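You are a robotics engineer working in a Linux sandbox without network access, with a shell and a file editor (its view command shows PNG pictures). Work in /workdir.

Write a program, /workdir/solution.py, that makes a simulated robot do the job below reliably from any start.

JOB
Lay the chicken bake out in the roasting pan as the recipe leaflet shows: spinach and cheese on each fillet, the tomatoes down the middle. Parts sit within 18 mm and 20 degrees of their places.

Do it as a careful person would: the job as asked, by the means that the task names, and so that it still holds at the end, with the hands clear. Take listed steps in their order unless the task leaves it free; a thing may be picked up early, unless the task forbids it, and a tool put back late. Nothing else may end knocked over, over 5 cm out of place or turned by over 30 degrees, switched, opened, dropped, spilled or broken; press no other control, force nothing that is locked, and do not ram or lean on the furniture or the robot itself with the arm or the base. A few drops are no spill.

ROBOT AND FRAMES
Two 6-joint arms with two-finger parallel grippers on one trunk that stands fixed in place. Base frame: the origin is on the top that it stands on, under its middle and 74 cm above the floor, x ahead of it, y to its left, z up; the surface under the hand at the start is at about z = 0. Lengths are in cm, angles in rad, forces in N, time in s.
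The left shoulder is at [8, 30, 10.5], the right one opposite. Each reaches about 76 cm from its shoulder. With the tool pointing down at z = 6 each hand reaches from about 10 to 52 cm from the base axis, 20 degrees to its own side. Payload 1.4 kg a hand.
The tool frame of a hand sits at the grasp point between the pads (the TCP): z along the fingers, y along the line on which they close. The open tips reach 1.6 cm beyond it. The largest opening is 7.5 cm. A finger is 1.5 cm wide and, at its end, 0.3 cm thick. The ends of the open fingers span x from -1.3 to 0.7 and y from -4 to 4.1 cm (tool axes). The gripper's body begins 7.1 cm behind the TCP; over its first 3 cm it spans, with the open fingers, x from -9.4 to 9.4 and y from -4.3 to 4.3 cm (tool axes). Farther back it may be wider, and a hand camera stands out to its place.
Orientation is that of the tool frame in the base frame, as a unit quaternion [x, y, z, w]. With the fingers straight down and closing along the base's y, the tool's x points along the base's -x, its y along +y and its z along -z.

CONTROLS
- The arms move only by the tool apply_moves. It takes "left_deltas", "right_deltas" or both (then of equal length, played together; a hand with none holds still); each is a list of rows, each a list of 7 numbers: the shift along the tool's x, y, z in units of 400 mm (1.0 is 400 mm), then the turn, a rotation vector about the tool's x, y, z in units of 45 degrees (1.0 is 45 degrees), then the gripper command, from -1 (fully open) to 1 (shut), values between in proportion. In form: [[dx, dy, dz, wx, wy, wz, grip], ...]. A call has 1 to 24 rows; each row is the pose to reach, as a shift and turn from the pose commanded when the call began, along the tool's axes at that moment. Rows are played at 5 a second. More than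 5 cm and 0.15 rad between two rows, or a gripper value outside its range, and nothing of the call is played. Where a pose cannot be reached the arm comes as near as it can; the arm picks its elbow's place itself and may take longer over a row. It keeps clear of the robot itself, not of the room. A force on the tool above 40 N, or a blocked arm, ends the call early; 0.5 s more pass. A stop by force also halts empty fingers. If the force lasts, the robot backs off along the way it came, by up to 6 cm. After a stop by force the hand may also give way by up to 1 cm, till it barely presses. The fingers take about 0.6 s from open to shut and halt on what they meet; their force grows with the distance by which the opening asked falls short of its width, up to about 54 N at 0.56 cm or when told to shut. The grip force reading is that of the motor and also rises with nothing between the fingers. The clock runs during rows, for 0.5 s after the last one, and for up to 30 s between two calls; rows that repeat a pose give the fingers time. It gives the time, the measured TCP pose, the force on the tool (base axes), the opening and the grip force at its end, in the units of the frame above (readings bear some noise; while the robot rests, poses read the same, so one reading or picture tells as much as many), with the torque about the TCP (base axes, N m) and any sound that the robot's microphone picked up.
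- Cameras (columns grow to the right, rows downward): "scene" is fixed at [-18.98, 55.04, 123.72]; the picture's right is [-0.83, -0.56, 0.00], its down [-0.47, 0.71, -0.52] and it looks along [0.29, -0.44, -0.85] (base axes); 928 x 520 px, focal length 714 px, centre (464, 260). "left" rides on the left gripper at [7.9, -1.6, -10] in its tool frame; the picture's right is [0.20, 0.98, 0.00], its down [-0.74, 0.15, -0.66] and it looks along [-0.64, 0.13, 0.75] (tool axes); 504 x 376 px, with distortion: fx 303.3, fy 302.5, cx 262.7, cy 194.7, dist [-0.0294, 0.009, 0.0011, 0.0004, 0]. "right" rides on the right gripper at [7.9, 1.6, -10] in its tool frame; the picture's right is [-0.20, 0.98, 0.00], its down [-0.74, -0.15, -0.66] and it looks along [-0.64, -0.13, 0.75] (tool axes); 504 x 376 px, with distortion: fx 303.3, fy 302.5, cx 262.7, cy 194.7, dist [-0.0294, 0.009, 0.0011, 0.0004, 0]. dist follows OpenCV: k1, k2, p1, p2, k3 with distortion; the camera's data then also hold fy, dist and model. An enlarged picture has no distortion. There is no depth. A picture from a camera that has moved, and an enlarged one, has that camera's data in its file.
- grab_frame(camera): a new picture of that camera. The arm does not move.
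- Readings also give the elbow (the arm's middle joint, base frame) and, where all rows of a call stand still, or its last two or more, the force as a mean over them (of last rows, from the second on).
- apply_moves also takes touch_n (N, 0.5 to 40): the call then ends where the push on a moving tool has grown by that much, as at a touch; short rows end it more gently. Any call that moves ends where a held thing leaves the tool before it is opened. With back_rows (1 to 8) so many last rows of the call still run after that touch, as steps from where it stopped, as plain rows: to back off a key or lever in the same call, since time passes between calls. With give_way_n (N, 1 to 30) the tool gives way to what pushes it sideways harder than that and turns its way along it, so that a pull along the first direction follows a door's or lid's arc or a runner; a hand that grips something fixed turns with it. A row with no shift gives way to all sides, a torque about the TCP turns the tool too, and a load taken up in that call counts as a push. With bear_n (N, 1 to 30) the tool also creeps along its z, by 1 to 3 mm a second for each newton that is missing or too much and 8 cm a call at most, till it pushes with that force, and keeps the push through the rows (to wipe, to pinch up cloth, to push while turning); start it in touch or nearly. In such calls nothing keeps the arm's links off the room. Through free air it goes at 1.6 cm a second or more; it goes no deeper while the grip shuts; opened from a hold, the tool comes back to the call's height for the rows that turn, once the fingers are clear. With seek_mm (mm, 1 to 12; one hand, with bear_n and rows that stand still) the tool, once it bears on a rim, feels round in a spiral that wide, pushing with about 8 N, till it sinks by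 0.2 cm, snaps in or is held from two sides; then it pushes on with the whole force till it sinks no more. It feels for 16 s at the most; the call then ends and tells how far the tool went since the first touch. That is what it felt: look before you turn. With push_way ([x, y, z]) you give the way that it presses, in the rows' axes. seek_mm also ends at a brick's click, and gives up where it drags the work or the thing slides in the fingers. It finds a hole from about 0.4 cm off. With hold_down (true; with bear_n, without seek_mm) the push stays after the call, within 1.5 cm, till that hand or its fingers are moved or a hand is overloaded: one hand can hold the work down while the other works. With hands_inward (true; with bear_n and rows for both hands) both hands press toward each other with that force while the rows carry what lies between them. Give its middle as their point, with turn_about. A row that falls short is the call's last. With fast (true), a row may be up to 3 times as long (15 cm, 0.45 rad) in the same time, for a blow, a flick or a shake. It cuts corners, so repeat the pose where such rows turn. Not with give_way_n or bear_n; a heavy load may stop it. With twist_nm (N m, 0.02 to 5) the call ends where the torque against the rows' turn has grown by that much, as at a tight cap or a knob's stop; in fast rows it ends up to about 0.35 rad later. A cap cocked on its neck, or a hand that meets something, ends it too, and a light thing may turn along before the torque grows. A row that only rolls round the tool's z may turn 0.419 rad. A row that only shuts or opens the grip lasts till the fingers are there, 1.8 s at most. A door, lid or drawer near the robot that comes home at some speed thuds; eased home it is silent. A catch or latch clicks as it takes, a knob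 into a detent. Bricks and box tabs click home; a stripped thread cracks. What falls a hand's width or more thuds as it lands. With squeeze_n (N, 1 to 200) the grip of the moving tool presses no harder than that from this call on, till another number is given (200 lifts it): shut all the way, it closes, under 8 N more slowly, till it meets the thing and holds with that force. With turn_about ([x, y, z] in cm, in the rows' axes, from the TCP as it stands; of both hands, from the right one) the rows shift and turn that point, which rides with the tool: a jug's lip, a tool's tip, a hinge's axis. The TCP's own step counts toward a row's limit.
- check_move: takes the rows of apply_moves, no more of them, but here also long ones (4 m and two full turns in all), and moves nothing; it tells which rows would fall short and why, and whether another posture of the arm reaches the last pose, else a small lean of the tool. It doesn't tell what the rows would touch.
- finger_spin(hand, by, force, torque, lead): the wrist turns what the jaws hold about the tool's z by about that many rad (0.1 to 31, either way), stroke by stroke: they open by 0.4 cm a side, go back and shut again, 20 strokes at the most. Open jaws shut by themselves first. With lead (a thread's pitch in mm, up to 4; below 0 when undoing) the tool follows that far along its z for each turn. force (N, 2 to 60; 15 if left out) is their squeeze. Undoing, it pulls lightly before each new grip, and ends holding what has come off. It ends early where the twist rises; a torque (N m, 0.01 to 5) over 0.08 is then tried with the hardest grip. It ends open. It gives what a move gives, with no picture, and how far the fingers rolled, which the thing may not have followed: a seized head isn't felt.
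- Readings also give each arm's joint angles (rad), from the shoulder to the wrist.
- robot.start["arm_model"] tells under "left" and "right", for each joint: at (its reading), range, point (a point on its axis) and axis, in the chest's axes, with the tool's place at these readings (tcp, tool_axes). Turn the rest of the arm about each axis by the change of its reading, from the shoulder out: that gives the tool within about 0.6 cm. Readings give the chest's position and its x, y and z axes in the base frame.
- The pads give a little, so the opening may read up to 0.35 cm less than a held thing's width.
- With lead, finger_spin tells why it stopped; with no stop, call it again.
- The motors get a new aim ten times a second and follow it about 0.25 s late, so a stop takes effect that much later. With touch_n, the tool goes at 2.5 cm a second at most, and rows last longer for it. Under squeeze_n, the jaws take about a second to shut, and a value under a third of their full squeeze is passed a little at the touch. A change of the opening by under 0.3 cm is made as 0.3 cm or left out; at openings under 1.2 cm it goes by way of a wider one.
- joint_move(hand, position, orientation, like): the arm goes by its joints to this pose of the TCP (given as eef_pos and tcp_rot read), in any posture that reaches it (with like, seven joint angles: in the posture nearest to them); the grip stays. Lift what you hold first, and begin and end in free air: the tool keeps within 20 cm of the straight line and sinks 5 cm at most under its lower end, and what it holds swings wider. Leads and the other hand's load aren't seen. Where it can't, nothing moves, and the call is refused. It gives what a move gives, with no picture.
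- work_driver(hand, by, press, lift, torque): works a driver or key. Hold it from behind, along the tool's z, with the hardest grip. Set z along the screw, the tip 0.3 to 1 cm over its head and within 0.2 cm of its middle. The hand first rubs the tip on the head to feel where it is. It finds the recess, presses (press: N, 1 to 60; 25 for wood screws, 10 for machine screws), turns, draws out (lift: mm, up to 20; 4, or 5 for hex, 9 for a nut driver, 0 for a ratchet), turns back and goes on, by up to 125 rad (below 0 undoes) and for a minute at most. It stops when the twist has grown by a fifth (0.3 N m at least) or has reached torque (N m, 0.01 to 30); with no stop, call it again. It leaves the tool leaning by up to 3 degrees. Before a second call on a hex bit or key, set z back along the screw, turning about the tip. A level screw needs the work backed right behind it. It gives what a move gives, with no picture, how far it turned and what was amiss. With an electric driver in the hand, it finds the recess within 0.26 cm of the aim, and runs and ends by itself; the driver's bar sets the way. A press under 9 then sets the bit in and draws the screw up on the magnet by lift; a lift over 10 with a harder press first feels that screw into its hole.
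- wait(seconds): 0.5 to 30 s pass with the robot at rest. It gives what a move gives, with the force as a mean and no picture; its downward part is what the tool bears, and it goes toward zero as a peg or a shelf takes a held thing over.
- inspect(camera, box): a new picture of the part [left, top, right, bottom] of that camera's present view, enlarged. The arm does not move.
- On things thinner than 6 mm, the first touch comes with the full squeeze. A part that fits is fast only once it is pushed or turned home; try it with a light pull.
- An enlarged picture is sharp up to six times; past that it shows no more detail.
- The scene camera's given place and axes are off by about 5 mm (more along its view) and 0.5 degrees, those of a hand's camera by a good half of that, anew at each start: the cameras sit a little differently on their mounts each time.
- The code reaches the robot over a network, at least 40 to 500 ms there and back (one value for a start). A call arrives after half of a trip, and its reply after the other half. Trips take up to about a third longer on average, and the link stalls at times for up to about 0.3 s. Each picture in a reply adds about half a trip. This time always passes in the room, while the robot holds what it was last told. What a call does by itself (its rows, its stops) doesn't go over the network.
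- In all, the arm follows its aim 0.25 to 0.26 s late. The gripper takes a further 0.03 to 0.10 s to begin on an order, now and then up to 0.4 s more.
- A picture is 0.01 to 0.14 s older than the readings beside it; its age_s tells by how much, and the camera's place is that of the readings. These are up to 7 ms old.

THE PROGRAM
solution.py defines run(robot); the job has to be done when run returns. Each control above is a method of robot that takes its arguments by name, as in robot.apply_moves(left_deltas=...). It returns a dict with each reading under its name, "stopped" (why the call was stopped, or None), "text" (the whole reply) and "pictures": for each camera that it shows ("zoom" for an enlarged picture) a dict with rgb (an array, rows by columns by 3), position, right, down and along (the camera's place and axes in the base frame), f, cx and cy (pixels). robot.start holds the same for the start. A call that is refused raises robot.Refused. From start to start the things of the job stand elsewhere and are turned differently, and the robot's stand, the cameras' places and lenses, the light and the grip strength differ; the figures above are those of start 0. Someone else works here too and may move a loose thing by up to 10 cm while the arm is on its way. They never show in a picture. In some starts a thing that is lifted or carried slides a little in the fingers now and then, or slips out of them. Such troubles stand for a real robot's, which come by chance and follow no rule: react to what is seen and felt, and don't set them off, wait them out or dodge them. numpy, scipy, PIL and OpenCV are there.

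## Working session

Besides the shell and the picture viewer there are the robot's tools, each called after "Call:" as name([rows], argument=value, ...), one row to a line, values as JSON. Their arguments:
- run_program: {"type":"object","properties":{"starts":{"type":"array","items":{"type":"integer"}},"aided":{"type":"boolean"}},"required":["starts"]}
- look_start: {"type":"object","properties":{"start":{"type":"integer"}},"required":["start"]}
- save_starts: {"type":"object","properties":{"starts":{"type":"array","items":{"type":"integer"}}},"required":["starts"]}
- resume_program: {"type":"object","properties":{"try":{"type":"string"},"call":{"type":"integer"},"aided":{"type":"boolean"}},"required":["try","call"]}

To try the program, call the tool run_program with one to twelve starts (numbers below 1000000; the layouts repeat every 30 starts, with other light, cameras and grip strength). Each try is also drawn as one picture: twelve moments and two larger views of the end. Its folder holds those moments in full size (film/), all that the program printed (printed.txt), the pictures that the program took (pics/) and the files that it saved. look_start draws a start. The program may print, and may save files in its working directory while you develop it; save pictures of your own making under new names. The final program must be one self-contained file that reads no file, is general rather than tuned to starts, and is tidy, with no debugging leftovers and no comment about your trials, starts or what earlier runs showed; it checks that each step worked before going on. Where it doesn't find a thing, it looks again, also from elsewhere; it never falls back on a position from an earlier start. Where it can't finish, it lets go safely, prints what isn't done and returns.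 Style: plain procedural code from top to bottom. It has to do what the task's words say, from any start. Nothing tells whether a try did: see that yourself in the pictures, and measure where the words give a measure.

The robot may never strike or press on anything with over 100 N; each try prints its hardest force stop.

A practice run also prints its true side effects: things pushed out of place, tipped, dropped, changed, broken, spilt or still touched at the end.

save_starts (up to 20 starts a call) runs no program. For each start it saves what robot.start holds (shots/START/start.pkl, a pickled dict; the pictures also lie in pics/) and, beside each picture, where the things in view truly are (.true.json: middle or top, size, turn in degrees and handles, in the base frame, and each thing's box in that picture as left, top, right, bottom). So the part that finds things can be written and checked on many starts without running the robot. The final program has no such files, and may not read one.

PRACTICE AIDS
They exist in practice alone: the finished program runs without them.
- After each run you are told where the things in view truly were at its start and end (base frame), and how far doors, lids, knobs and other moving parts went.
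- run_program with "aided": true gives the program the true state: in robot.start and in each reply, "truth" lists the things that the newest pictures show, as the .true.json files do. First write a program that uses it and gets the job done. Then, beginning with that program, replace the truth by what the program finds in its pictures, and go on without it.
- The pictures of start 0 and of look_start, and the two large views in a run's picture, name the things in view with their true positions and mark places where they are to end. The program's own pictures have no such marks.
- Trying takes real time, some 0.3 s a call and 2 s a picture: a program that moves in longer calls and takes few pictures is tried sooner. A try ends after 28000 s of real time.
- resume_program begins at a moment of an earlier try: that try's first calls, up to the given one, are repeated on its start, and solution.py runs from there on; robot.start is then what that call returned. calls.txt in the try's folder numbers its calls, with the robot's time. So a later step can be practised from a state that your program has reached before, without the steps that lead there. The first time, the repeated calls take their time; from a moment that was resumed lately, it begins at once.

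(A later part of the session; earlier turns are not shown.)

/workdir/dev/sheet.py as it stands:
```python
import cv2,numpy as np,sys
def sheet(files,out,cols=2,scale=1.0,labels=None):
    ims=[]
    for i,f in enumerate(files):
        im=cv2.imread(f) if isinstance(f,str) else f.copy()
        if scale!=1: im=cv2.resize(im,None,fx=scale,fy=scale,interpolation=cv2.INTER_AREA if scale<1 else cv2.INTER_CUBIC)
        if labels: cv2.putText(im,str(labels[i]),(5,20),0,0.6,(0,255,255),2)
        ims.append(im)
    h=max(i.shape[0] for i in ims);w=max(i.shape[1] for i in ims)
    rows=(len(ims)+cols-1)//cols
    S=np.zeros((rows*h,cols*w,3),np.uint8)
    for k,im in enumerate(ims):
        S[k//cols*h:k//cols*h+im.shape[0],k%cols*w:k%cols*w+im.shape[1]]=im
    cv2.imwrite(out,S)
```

View /workdir/dev/s0.png

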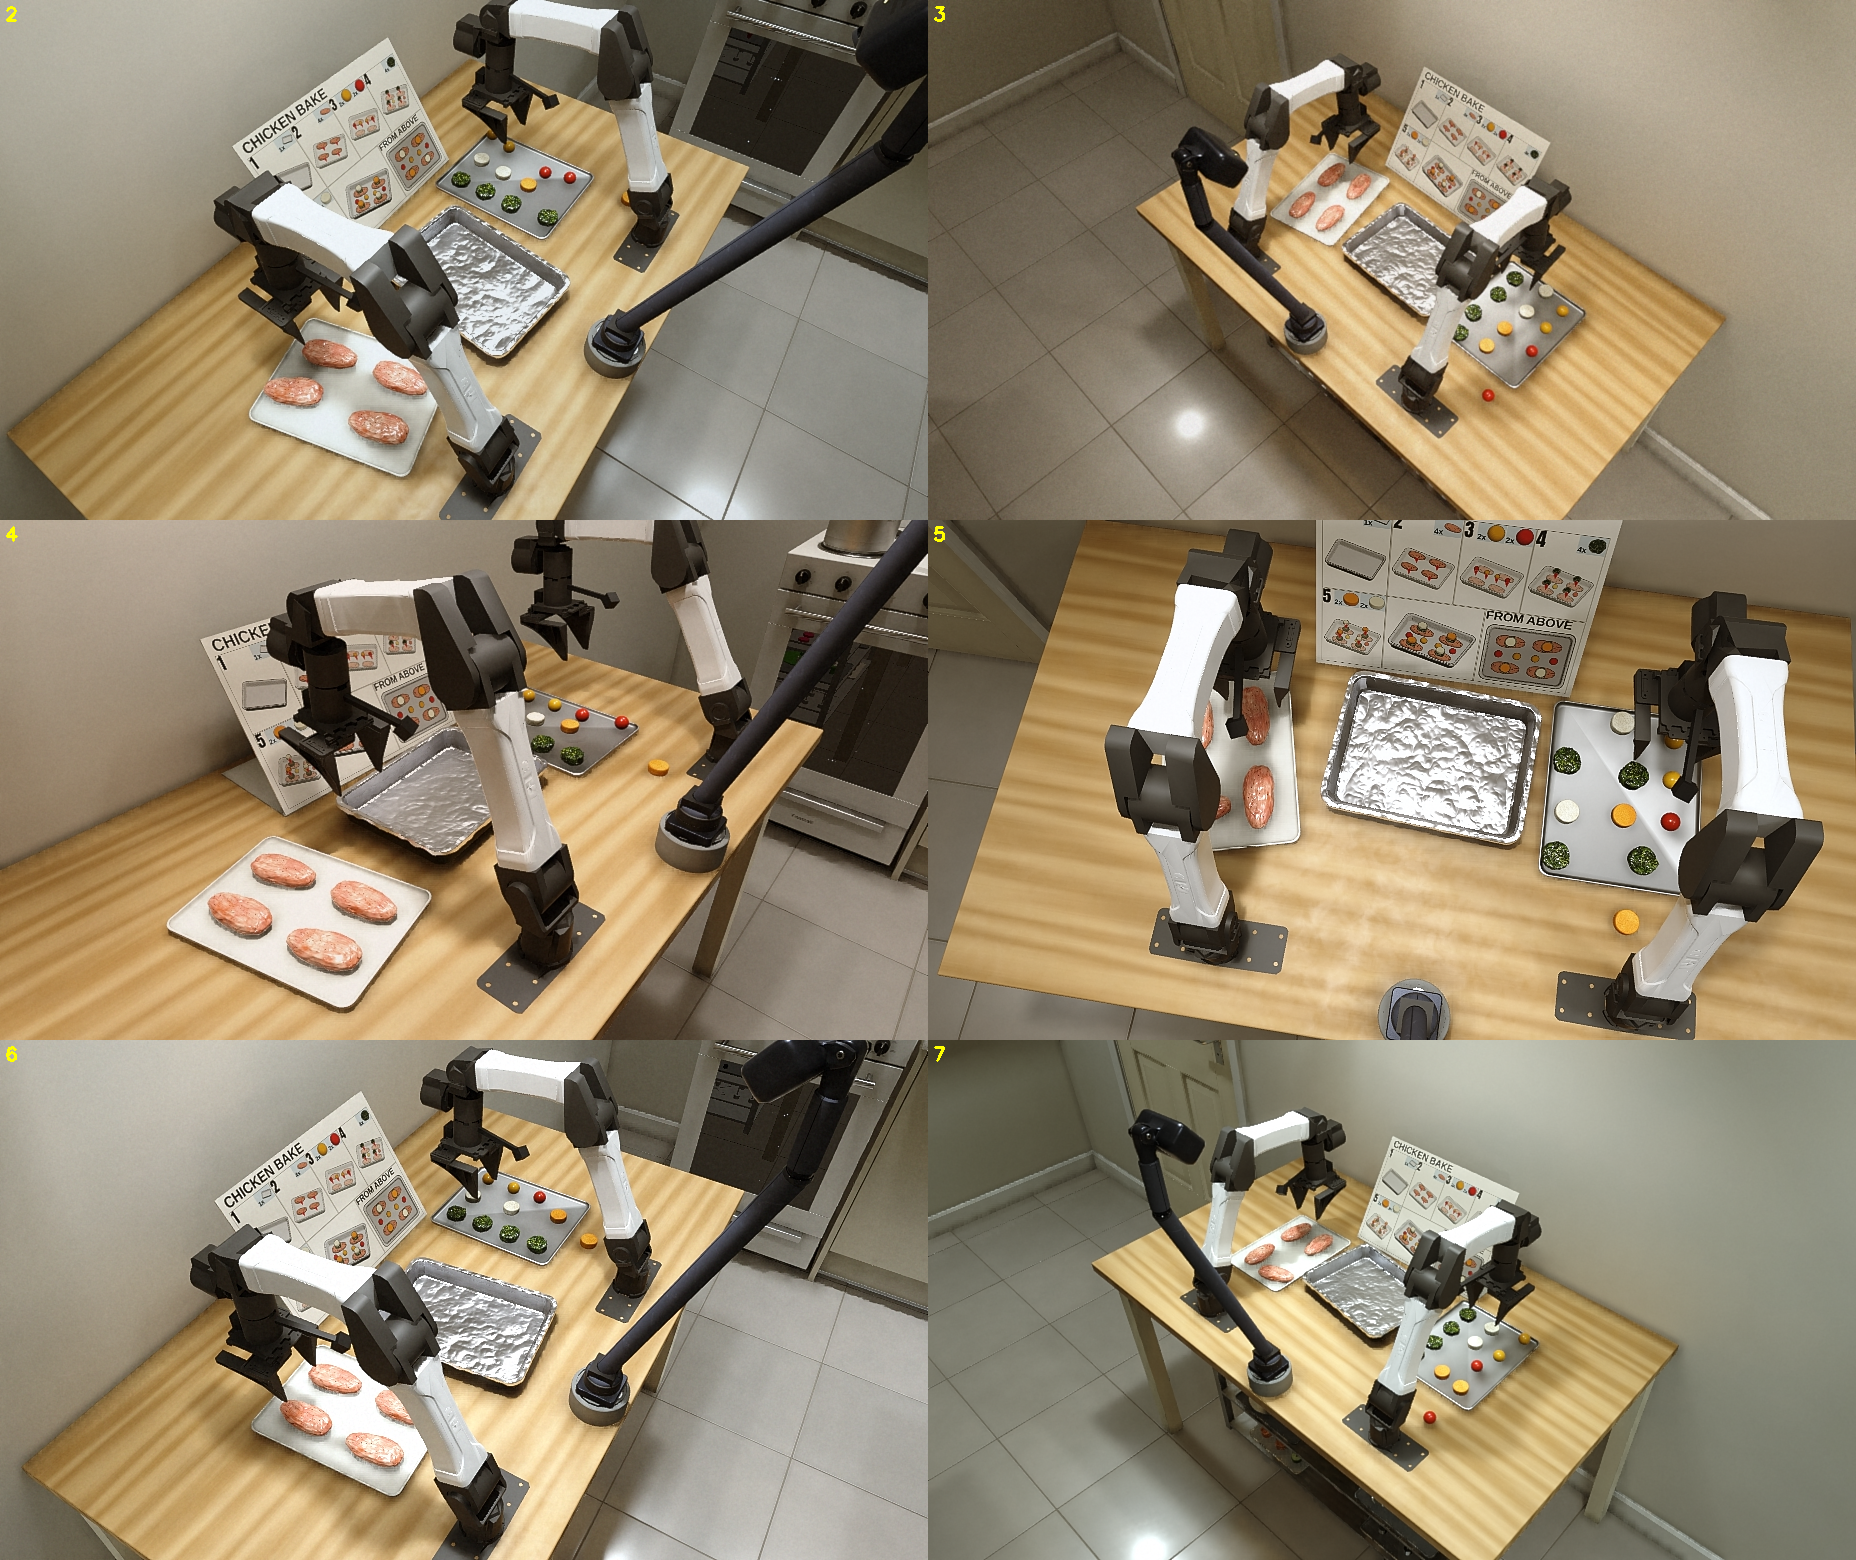

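View /workdir/dev/s1.png

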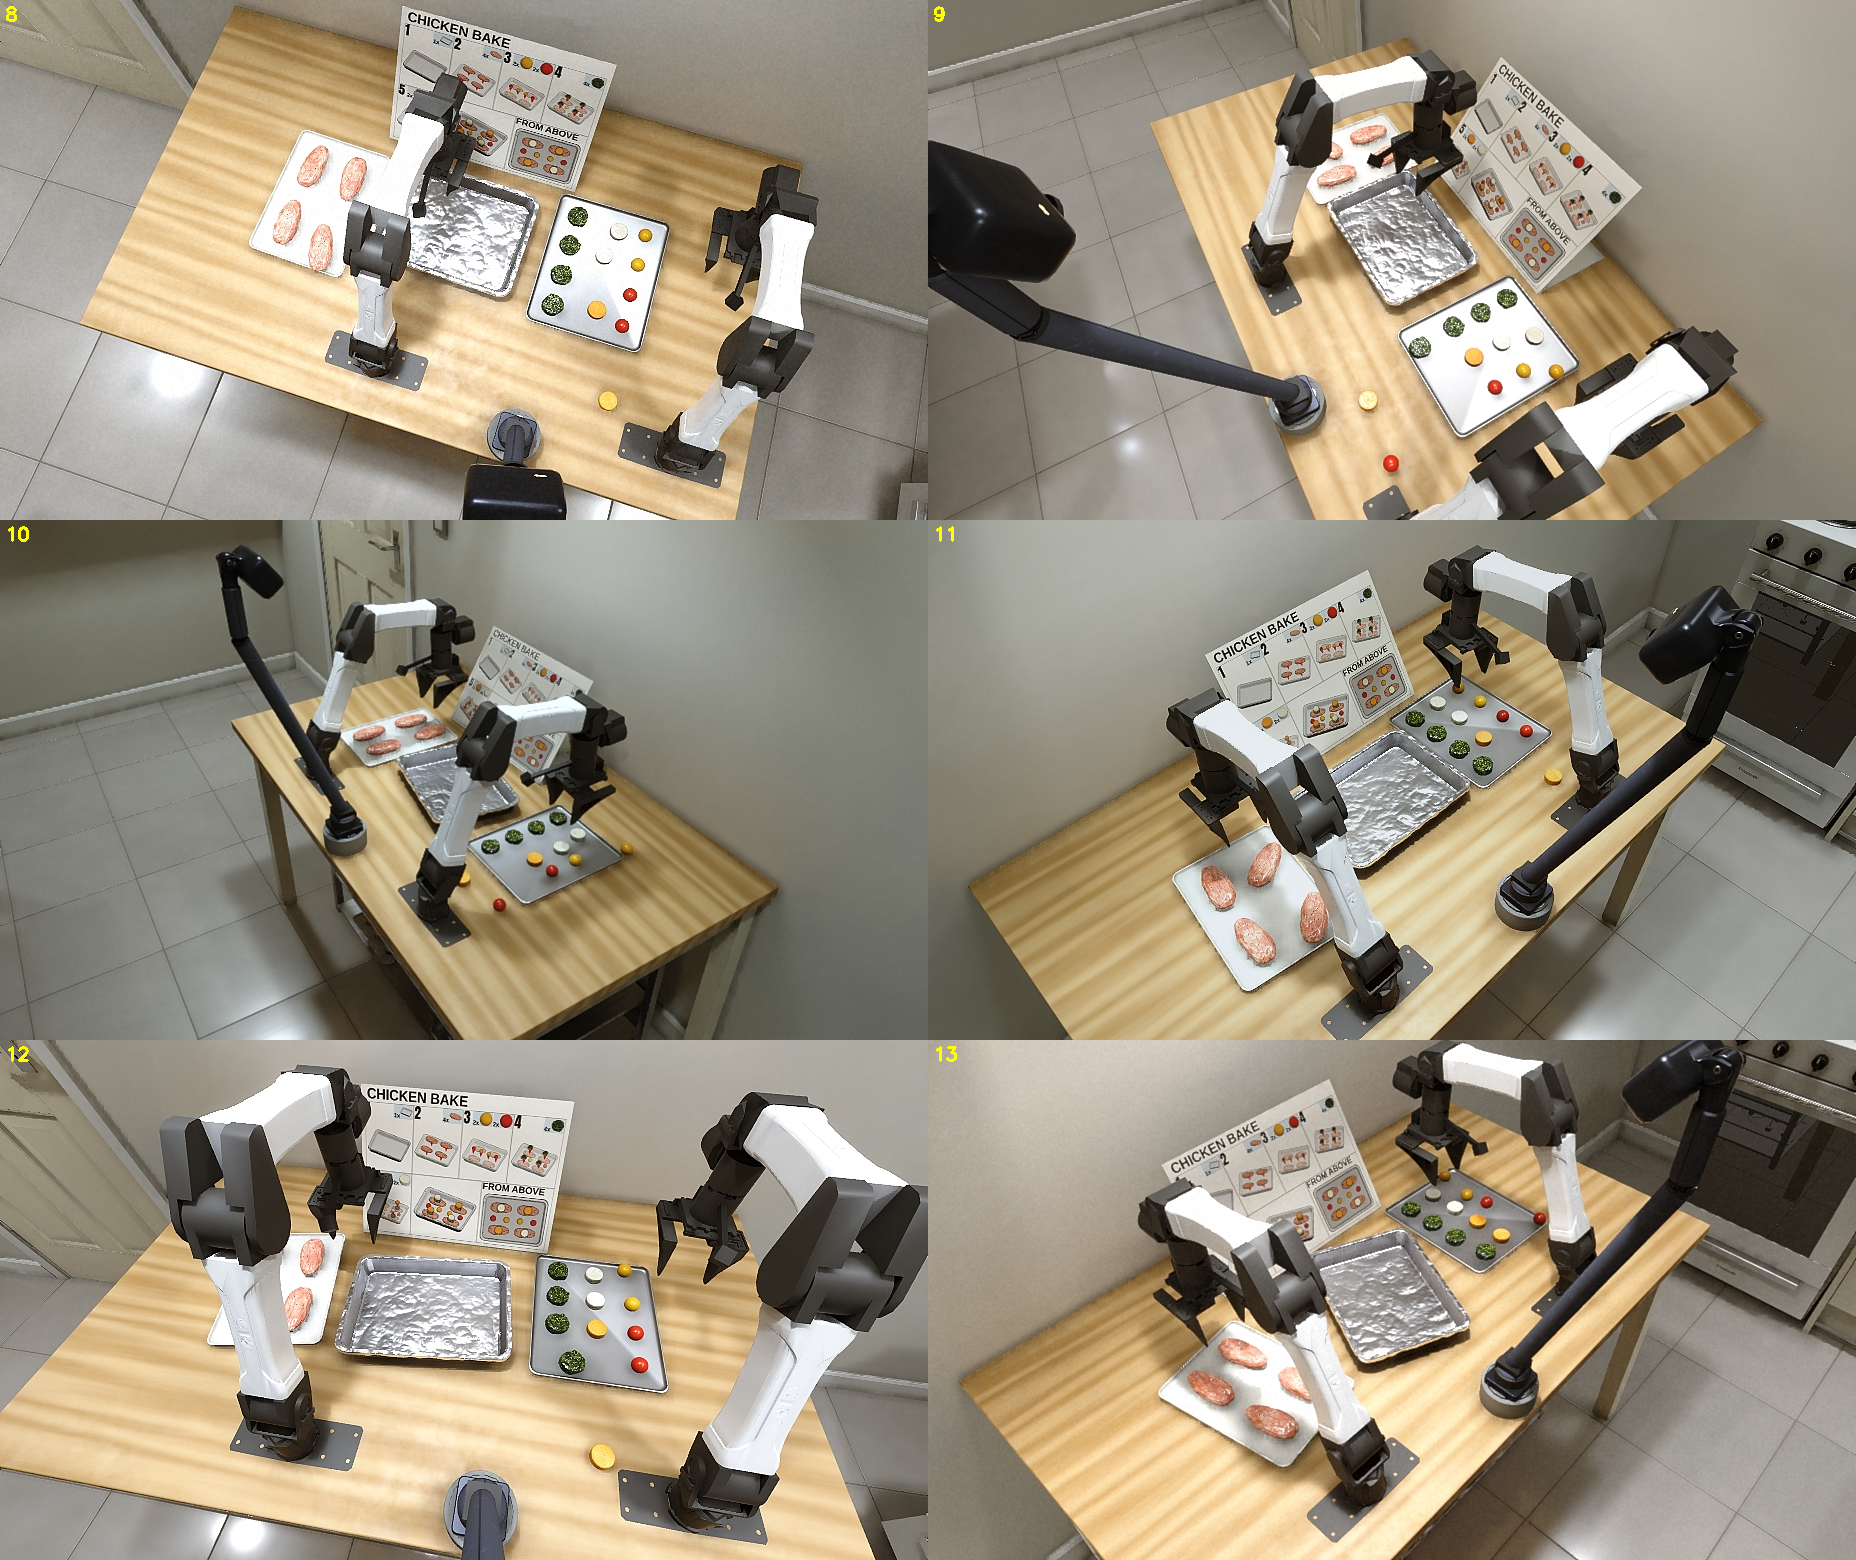

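View /workdir/dev/s2.png

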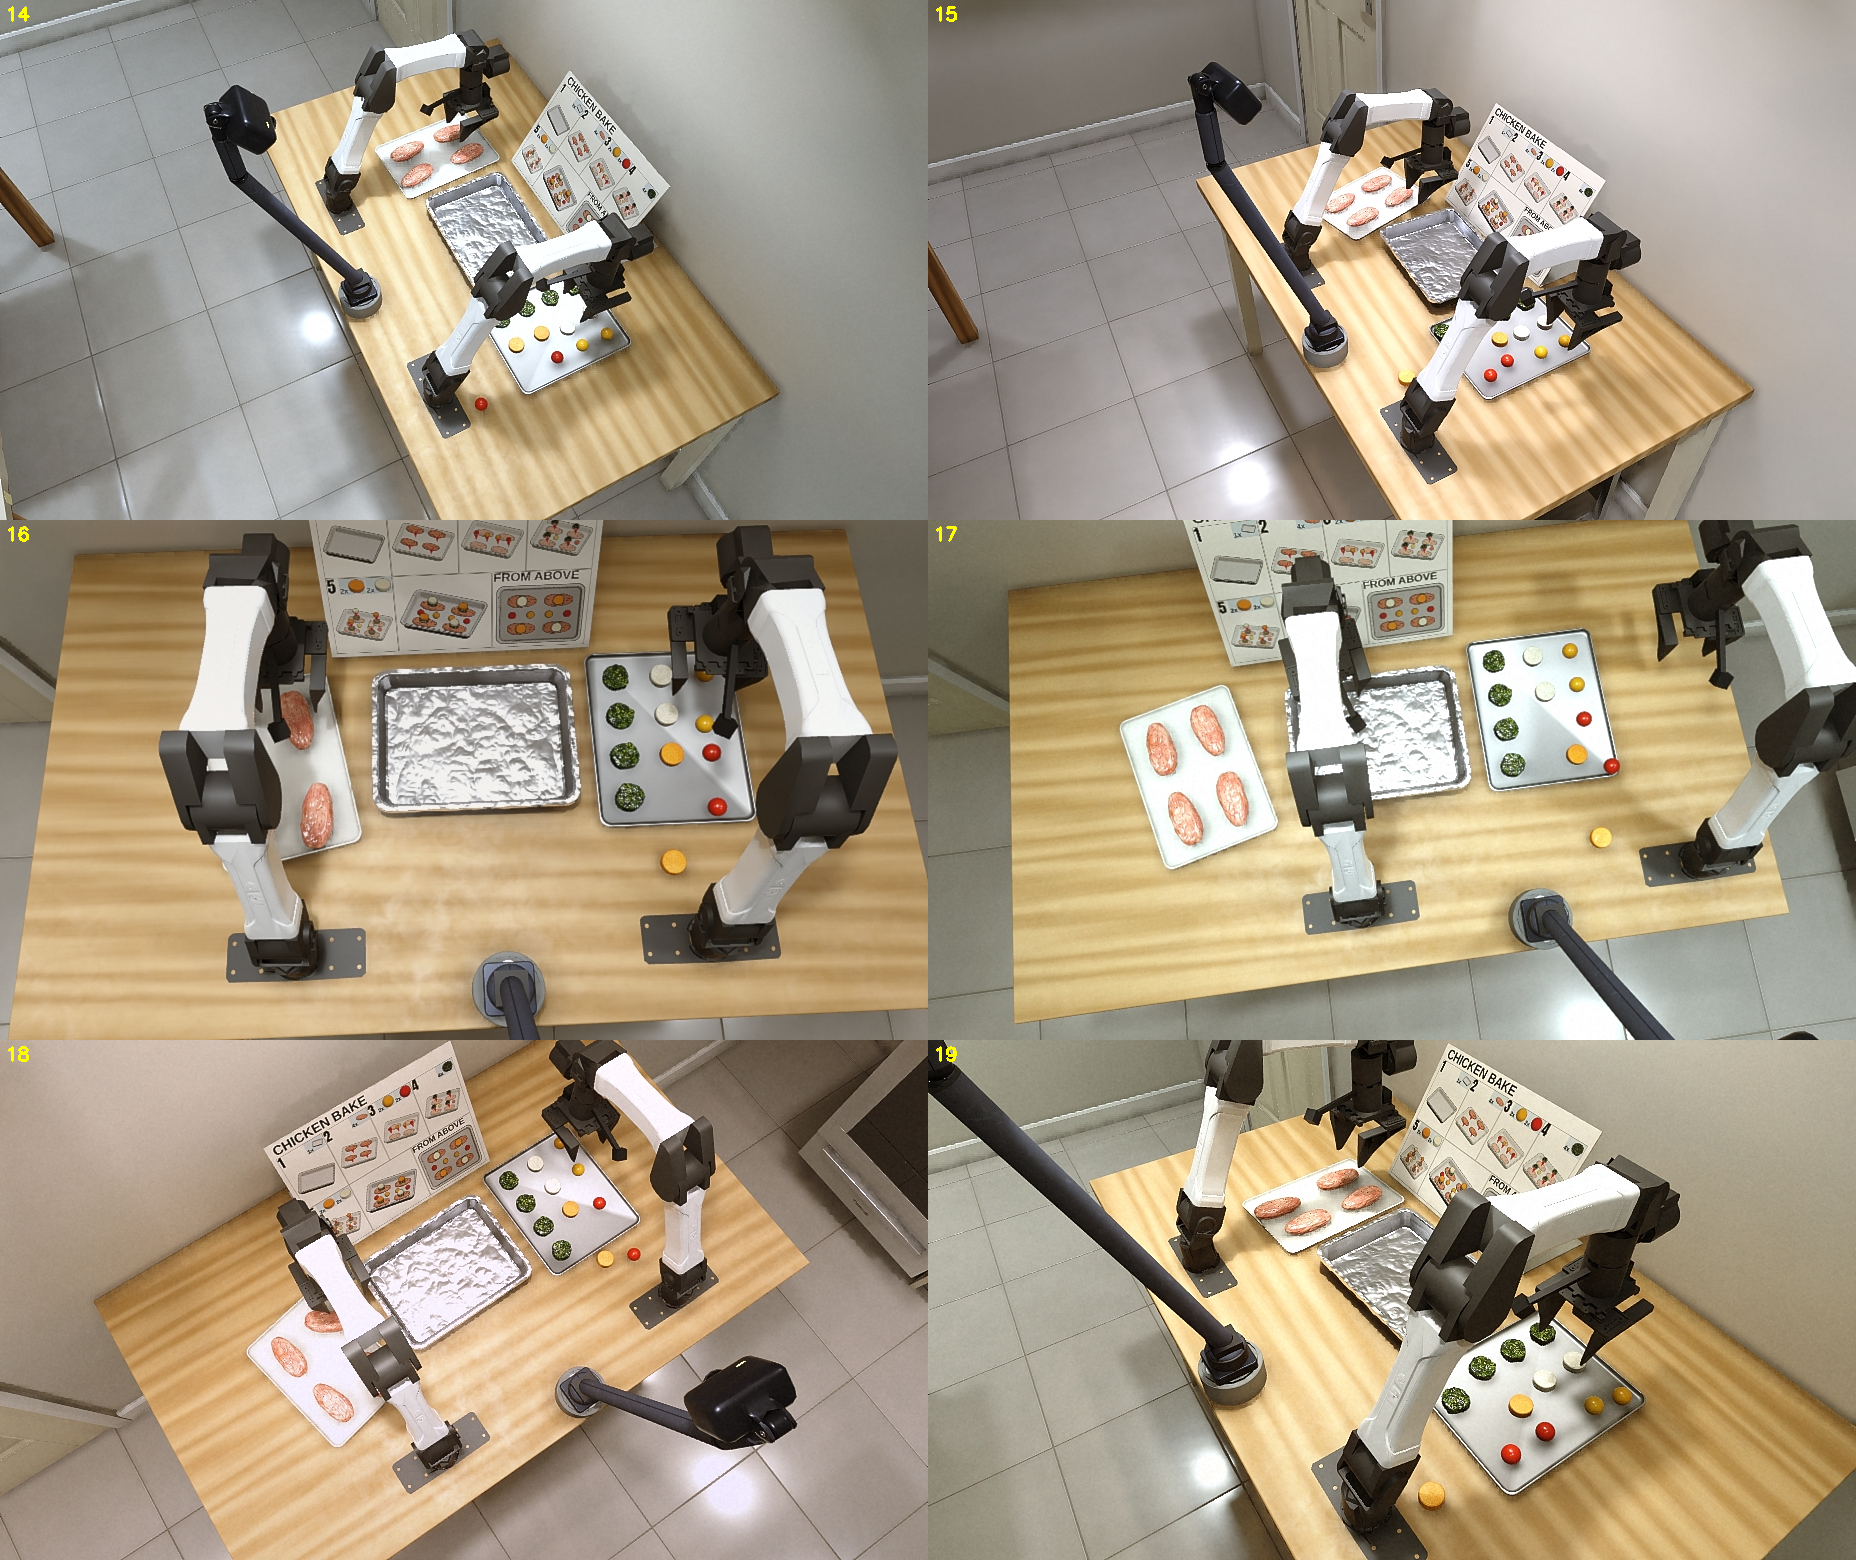

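```bash
cd /workdir; cat > solution.py <<'E'
import numpy as np
def run(robot):
    print(robot.start.get('truth'))
    r=robot.inspect(camera='scene',box=[300,0,620,180])
    print(r['text']); print({k:(v if k!='rgb' else v.shape) for k,v in r['pictures']['zoom'].items()})
    r=robot.inspect(camera='scene',box=[480,40,620,140])
    print(r['text']); print({k:(v if k!='rgb' else v.shape) for k,v in r['pictures']['zoom'].items()})
    r=robot.inspect(camera='scene',box=[390,50,500,135])
    r=robot.inspect(camera='scene',box=[350,120,780,360])
    r=robot.inspect(camera='right',box=[0,0,504,376])
    print(r['text']); print({k:(v if k!='rgb' else v.shape) for k,v in r['pictures']['zoom'].items()})
    r=robot.grab_frame(camera='scene')
    print(r['text'], r.keys())
    r=robot.apply_moves(left_deltas=[[0,0,-0.1,0,0,0,-1]])
    print(r['text'], r.keys(), r['pictures'].keys())
    r=robot.wait(seconds=0.5)
    print(r['text'], r.keys(), r['pictures'].keys())
E
```

```text
(no output)
```

Call:
run_program(starts=[16], aided=true)

```text
start 16: the program ran to its end; ended at 4 s after 8 calls; force stops 0; side effects: none; picture: runs/003_start16/film.png
truly, at the start (base frame, cm): foil-lined roasting pan middle [37.3, 3.0, 2.0], turned -90.0 degrees; raw chicken fillet middle [40.0, 39.4, 1.5], turned 8.0 degrees; spinach portion middle [47.3, -20.3, 1.2], turned -90.0 degrees; mozzarella round middle [47.3, -27.7, 1.2], turned -90.0 degrees; red cherry tomato middle [33.8, -33.8, 1.7], turned -6.0 degrees; raw chicken fillet middle [41.9, 30.6, 1.5], turned -164.0 degrees; spinach portion middle [40.6, -20.3, 1.2], turned -40.0 degrees; cheddar round middle [33.9, -27.7, 1.2], turned -90.0 degrees; yellow cherry tomato middle [47.3, -34.7,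 1.7], turned -90.0 degrees; spinach portion middle [33.9, -20.3, 1.2], turned 10.0 degrees; cheddar round middle [17.1, -25.9, 0.8], turned 132.0 degrees; yellow cherry tomato middle [38.6, -33.4, 1.7], turned -164.0 degrees; raw chicken fillet middle [26.4, 27.1, 1.5], turned -2.0 degrees; spinach portion middle [27.2, -20.3, 1.2], turned 60.0 degrees; mozzarella round middle [40.6, -27.7, 1.2], turned -90.0 degrees; red cherry tomato middle [25.1, -33.4, 1.7], turned -125.0 degrees
truly, at the end (base frame, cm): foil-lined roasting pan middle [37.3, 3.0, 2.0], turned -90.0 degrees; raw chicken fillet middle [40.0, 39.4, 1.5], turned 8.0 degrees; spinach portion middle [47.3, -20.3, 1.2], turned -90.0 degrees; mozzarella round middle [47.3, -27.7, 1.2], turned -90.0 degrees; red cherry tomato middle [33.8, -33.8, 1.7], turned -6.0 degrees; raw chicken fillet middle [41.9, 30.6, 1.5], turned -164.0 degrees; spinach portion middle [40.6, -20.3, 1.2], turned -40.0 degrees; cheddar round middle [33.9, -27.7, 1.2], turned -90.0 degrees; yellow cherry tomato middle [47.3, -34.7, 1.7], turned -90.0 degrees; spinach portion middle [33.9, -20.3, 1.2], turned 10.0 degrees; cheddar round middle [17.1, -25.9, 0.8], turned 132.0 degrees; yellow cherry tomato middle [38.6, -33.4, 1.7], turned -164.0 degrees; raw chicken fillet middle [26.4, 27.1, 1.5], turned -2.0 degrees; spinach portion middle [27.2, -20.3, 1.2], turned 60.0 degrees; mozzarella round middle [40.6, -27.7, 1.2], turned -90.0 degrees; red cherry tomato middle [25.1, -33.4, 1.7], turned -125.0 degrees
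, -0.04, 0.04]
left_finger_gap: 7.5
left_grasp_force: 0.0
left_joint angles: [0.002, 0.45, 0.0, 1.148, 1.504, 1.56, 0.01]
left_elbow: [19.49, 30.01, 34.27]
left hand out of reach, approached as far as the arm can: row 1 (row 1: joint 4 at its end (1 is at the shoulder); short by 0.5 cm and 0.0 rad)
right_eef_pos: [39.69, -29.65, 12.97]
right_tcp_rot: [0.004, 1.0, 0.004, -0.005]
right_wrist_force: [0.1, -0.8, 0.6]
right_ft_torque: [0.02, 0.02, 0.03]
right_finger_gap: 7.5
right_grasp_force: 0.1
right_joint angles: [0.005, 0.442, 0.0, 1.267, 1.443, 1.562, 0.014]
right_elbow: [19.3, -29.9, 34.4]
left joints allow a turn about the tool's z of: [2.094, -2.094]
chest position: [-0.0, 0.01, 10.5]
chest axes: [[1.0, 0.0, 0.0], [0.0, 1.0, 0.0], [0.0, 0.0, 1.0]] dict_keys(['stopped', 'text', 'time_s', 'left_eef_pos', 'left_tcp_rot', 'left_wrist_force', 'left_ft_torque', 'left_finger_gap', 'left_grasp_force', 'left_joint angles', 'left_elbow', 'left hand out of reach, approached as far as the arm can', 'right_eef_pos', 'right_tcp_rot', 'right_wrist_force', 'right_ft_torque', 'right_finger_gap', 'right_grasp_force', 'right_joint angles', 'right_elbow', "left joints allow a turn about the tool's z of", 'chest position', 'chest axes', 'truth', 'pictures']) dict_keys([])
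time_s: 4.2
left_eef_pos: [40.14, 29.71, 15.56]
left_tcp_rot: [-0.004, 1.0, -0.005, 0.008]
left_wrist_force: [-6.3, -0.3, -3.9]
left_mean force: [-5.83, 0.16, -3.02]
left_ft_torque: [0.01, -0.06, -0.02]
left_finger_gap: 7.5
left_grasp_force: 0.2
left_joint angles: [0.002, 0.45, 0.0, 1.145, 1.529, 1.56, 0.01]
left_elbow: [19.49, 30.01, 34.27]
right_eef_pos: [39.69, -29.65, 12.97]
right_tcp_rot: [0.004, 1.0, 0.004, -0.005]
right_wrist_force: [0.8, 0.9, 0.5]
right_mean force: [0.36, 0.05, 0.12]
right_ft_torque: [-0.01, -0.02, -0.03]
right_finger_gap: 7.5
right_grasp_force: 0.1
right_joint angles: [0.005, 0.442, 0.0, 1.267, 1.443, 1.562, 0.014]
right_elbow: [19.3, -29.9, 34.4]
chest position: [-0.0, 0.01, 10.5]
chest axes: [[1.0, 0.0, 0.0], [0.0, 1.0, 0.0], [0.0, 0.0, 1.0]] dict_keys(['stopped', 'text', 'time_s', 'left_eef_pos', 'left_tcp_rot', 'left_wrist_force', 'left_mean force', 'left_ft_torque', 'left_finger_gap', 'left_grasp_force', 'left_joint angles', 'left_elbow', 'right_eef_pos', 'right_tcp_rot', 'right_wrist_force', 'right_mean force', 'right_ft_torque', 'right_finger_gap', 'right_grasp_force', 'right_joint angles', 'right_elbow', 'chest position', 'chest axes', 'truth', 'pictures']) dict_keys([])
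```

```bash
cd /workdir; ls -R runs/003_start16; cat runs/003_start16/printed.txt | cut -c1-1500 | head -80; cat runs/003_start16/calls.txt
```

```text
runs/003_start16:
calls.txt
film
film.png
pics
printed.txt
solution.py

runs/003_start16/film:
00_0s.png
01_0s.png
02_0s.png
03_2s.png
04_2s.png
05_2s.png
06_2s.png
07_2s.png
08_2s.png
09_4s.png
10_4s.png
11_4s.png

runs/003_start16/pics:
000_left.json
000_left.png
000_right.json
000_right.png
000_scene.json
000_scene.png
001_zoom.json
001_zoom.png
002_zoom.json
002_zoom.png
003_zoom.json
003_zoom.png
004_zoom.json
004_zoom.png
005_zoom.json
005_zoom.png
006_scene.json
006_scene.png
[{'name': 'foil-lined roasting pan', 'centre': [37.3, 3.0, 2.0], 'size': [31.0, 23.0, 4.0], 'yaw': -90.0, 'tilt': 0, 'foot_top_z': [0.0, 4.0]}, {'name': 'raw chicken fillet', 'centre': [40.0, 39.4, 1.5], 'size': [10.2, 4.8, 2.2], 'yaw': 8.0, 'tilt': 0, 'foot_top_z': [0.4, 2.6]}, {'name': 'spinach portion', 'centre': [47.3, -20.3, 1.2], 'size': [4.2, 4.2, 1.6], 'yaw': -90.0, 'tilt': 0, 'foot_top_z': [0.4, 2.0]}, {'name': 'mozzarella round', 'centre': [47.3, -27.7, 1.2], 'size': [3.7, 3.7, 1.5], 'yaw': -90.0, 'tilt': 0, 'foot_top_z': [0.4, 1.9]}, {'name': 'red cherry tomato', 'centre': [33.8, -33.8, 1.7], 'size': [2.9, 2.9, 2.6], 'yaw': -6.0, 'tilt': 0, 'foot_top_z': [0.4, 3.0]}, {'name': 'raw chicken fillet', 'centre': [41.9, 30.6, 1.5], 'size': [10.2, 4.8, 2.2], 'yaw': -164.0, 'tilt': 0, 'foot_top_z': [0.4, 2.6]}, {'name': 'spinach portion', 'centre': [40.6, -20.3, 1.2], 'size': [4.2, 4.2, 1.6], 'yaw': -40.0, 'tilt': 0, 'foot_top_z': [0.4, 2.0]}, {'name': 'cheddar round', 'centre': [33.9, -27.7, 1.2], 'size': [3.7, 3.7, 1.5], 'yaw': -90.0, 'tilt': 0, 'foot_top_z': [0.4, 1.9]}, {'name': 'yellow cherry tomato', 'centre': [47.3, -34.7, 1.7], 'size':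 [2.9, 2.9, 2.6], 'yaw': -90.0, 'tilt': 0, 'foot_top_z': [0.4, 3.0]}, {'name': 'spinach portion', 'centre': [33.9, -20.3, 1.2], 'size': [4.2, 4.2, 1.6], 'yaw': 10.0, 'tilt': 0, 'foot_top_z': [0.4, 2.0]}, {'name': 'cheddar round', 'centre': [17.1, -25.9, 0.8], 'size': [3.7, 3.7, 1.5], 'yaw': 132.0, 'tilt': 0, 'foot_top_z': [0.0, 1.5]},
2.89 times; it has an f, cx and cy of its own
{'position': array([ -1.19,   6.64, 106.  ]), 'right': array([-0.0403, -0.9992,  0.    ]), 'down': array([-0.9547,  0.0385, -0.2952]), 'along': array([ 0.2949, -0.0119, -0.9554]), 'f': 2063.7, 'cx': 475.6, 'cy': 751.1, 'age_s': 0.077, 'rgb': (520, 928, 3)}
5.20 times; it has an f, cx and cy of its own
{'position': array([ -1.19,   6.64, 106.  ]), 'right': array([-0.0403, -0.9992,  0.    ]), 'down': array([-0.9547,  0.0385, -0.2952]), 'along': array([ 0.2949, -0.0119, -0.9554]), 'f': 3714.6, 'cx': 16.8, 'cy': 1144.0, 'age_s': 0.095, 'rgb': (520, 928, 3)}
0.98 times; it has an f, cx and cy of its own
{'position': array([ 31.86, -27.92,  23.1 ]), 'right': array([0.2124, 0.9772, 0.0051]), 'down': array([ 0.7449, -0.1653,  0.6463]), 'along': array([ 0.6324, -0.1335, -0.763 ]), 'f': 295.9, 'cx': 263.1, 'cy': 195.5, 'age_s': 0.094, 'rgb': (376, 504, 3)}
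taken dict_keys(['stopped', 'text', 'taken', 'truth', 'pictures'])
time_s: 3.0
left_eef_pos: [40.7, 29.72, 15.41]
left_tcp_rot: [-0.004, 1.0, -0.005, 0.019]
left_wrist_force: [-4.9, 0.3, -2.2]
left_ft_torque: [-0.01, -0.04, 0.04]
left_finger_gap: 7.5
left_grasp_force: 0.0
left_joint angles: [0.002, 0.45, 0.0, 1.148, 1.504, 1.56, 0.01]
left_elbow: [19.49, 30.01, 34.27]
left hand out of reach, approached as far as the arm can: row 1 (row 1: joint 4 at its end (1 is at the shoulder); short by 0.5 cm and 0.0 rad)
right_eef_pos: [39.69, -29.65, 12.97]
right_tcp_rot: [0.004, 1.0, 0.004, -0.005]
right_wrist_force: [0.1, -0.8, 0.6]
right_ft_torque: [0.02, 0.02, 0.03]
right_finger_gap: 7.5
right_grasp_force: 0.1
right_joint angles: [0.005, 0.442, 0.0, 1.267, 1.443, 1.562, 0.014]
right_elbow: [19.3, -29.9, 34.4]
left joints allow a turn about the tool's z of: [2.094, -2.094]
chest position: [-0.0, 0.01, 10.5]
chest axes: [[1.0, 0.0, 0.0], [0.0, 1.0, 0.0], [0.0, 0.0, 1.0]] dict_keys(['stopped', 'text', 'time_s', 'left_eef_pos', 'left_tcp_rot', 'left_wrist_force', 'left_ft_torque', 'left_finger_gap', 'left_grasp_force', 'left_joint angles', 'left_elbow', 'left hand out of reach, approached as far as the arm can', 'right_eef_pos', 'right_tcp_rot', 'right_wrist_force', 'right_ft_torque', 'right_finger_gap', 'right_grasp_force', 'right_joint angles', 'right_elbow', "left joints allow a turn about the tool's z of", 'chest position', 'chest axes', 'truth', 'pictures']) dict_keys([])
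time_s: 4.2
left_eef_pos: [40.14, 29.71, 15.56]
left_tcp_rot: [-0.004, 1.0, -0.005, 0.008]
left_wrist_force: [-6.3, -0.3, -3.9]
left_mean force: [-5.83, 0.16, -3.02]
left_ft_torque: [0.01, -0.06, -0.02]
left_finger_gap: 7.5
left_grasp_force: 0.2
left_joint angles: [0.002, 0.45, 0.0, 1.145, 1.529, 1.56, 0.01]
left_elbow: [19.49, 30.01, 34.27]
right_eef_pos: [39.69, -29.65, 12.97]
right_tcp_rot: [0.004, 1.0, 0.004, -0.005]
right_wrist_force: [0.8, 0.9, 0.5]
right_mean force: [0.36, 0.05, 0.12]
right_ft_torque: [-0.01, -0.02, -0.03]
right_finger_gap: 7.5
right_grasp_force: 0.1
right_joint angles: [0.005, 0.442, 0.0, 1.267, 1.443, 1.562, 0.014]
right_elbow: [19.3, -29.9, 34.4]
chest position: [-0.0, 0.01, 10.5]
chest axes: [[1.0, 0.0, 0.0], [0.0, 1.0, 0.0], [0.0, 0.0, 1.0]] dict_keys(['stopped', 'text', 'time_s', 'left_eef_pos', 'left_tcp_rot', 'left_wrist_force', 'left_mean force', 'left_ft_torque', 'left_finger_gap', 'left_grasp_force', 'left_joint angles', 'left_elbow', 'right_eef_pos', 'right_tcp_rot', 'right_wrist_force', 'right_mean force', 'right_ft_torque', 'right_finger_gap', 'right_grasp_force', 'right_joint angles', 'right_elbow', 'chest position', 'chest axes', 'truth', 'pictures']) dict_keys([])
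1 0.2 s inspect
2 0.5 s inspect
3 0.9 s inspect
4 1.2 s inspect
5 1.6 s inspect
6 1.9 s grab_frame
7 3.0 s apply_moves
8 4.2 s wait
```

View /workdir/runs/003_start16/film.png

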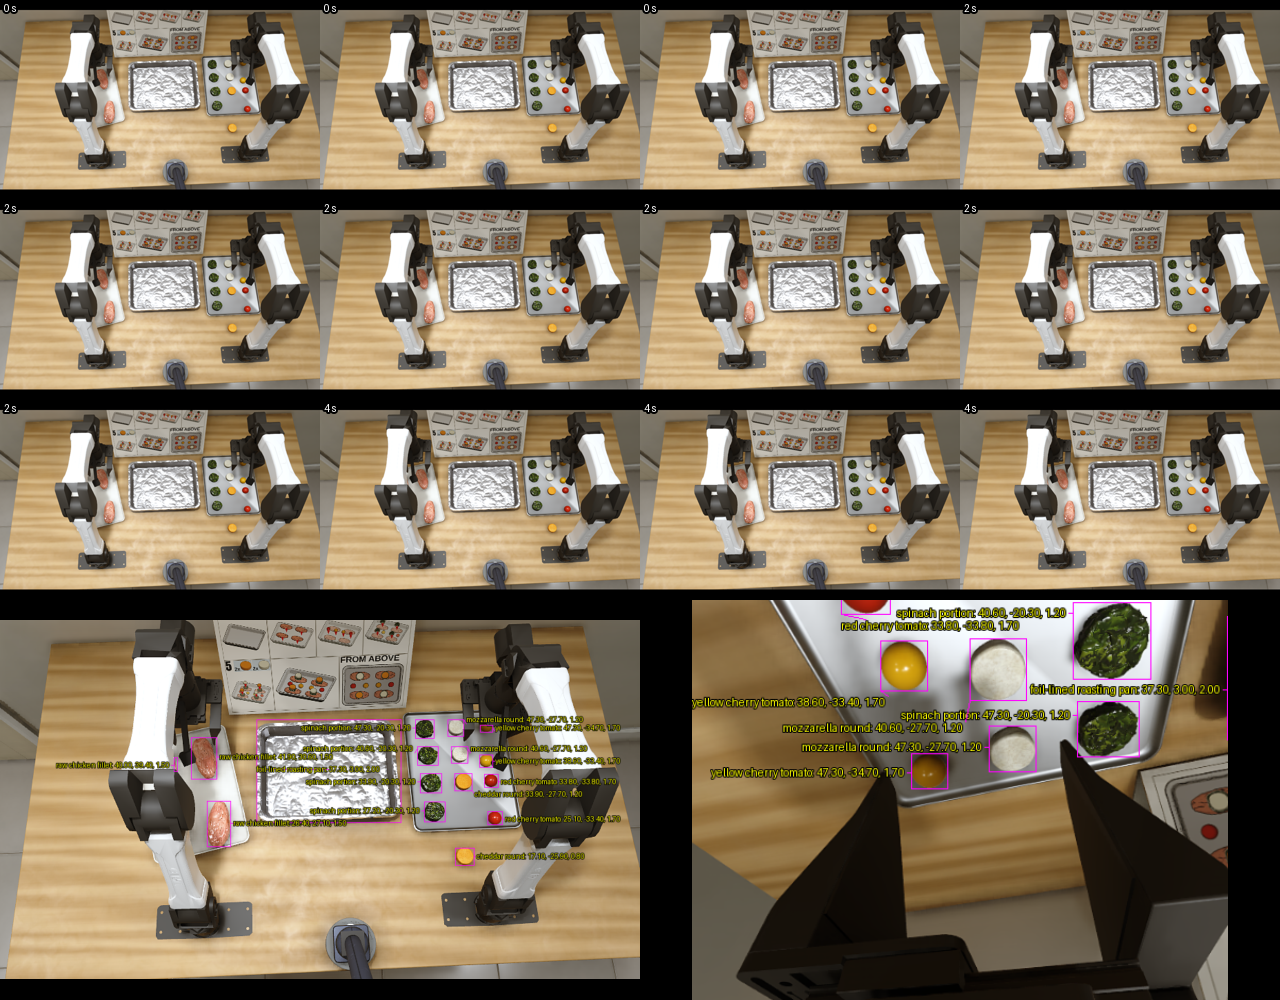

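```bash
cd /workdir; python3 -c "
import sys;sys.path.insert(0,'dev')
from sheet import *
sheet([f'runs/003_start16/pics/00{i}_zoom.png' for i in (1,2,3,4)],'dev/a.png',2)
"
```

```text
(no output)
```

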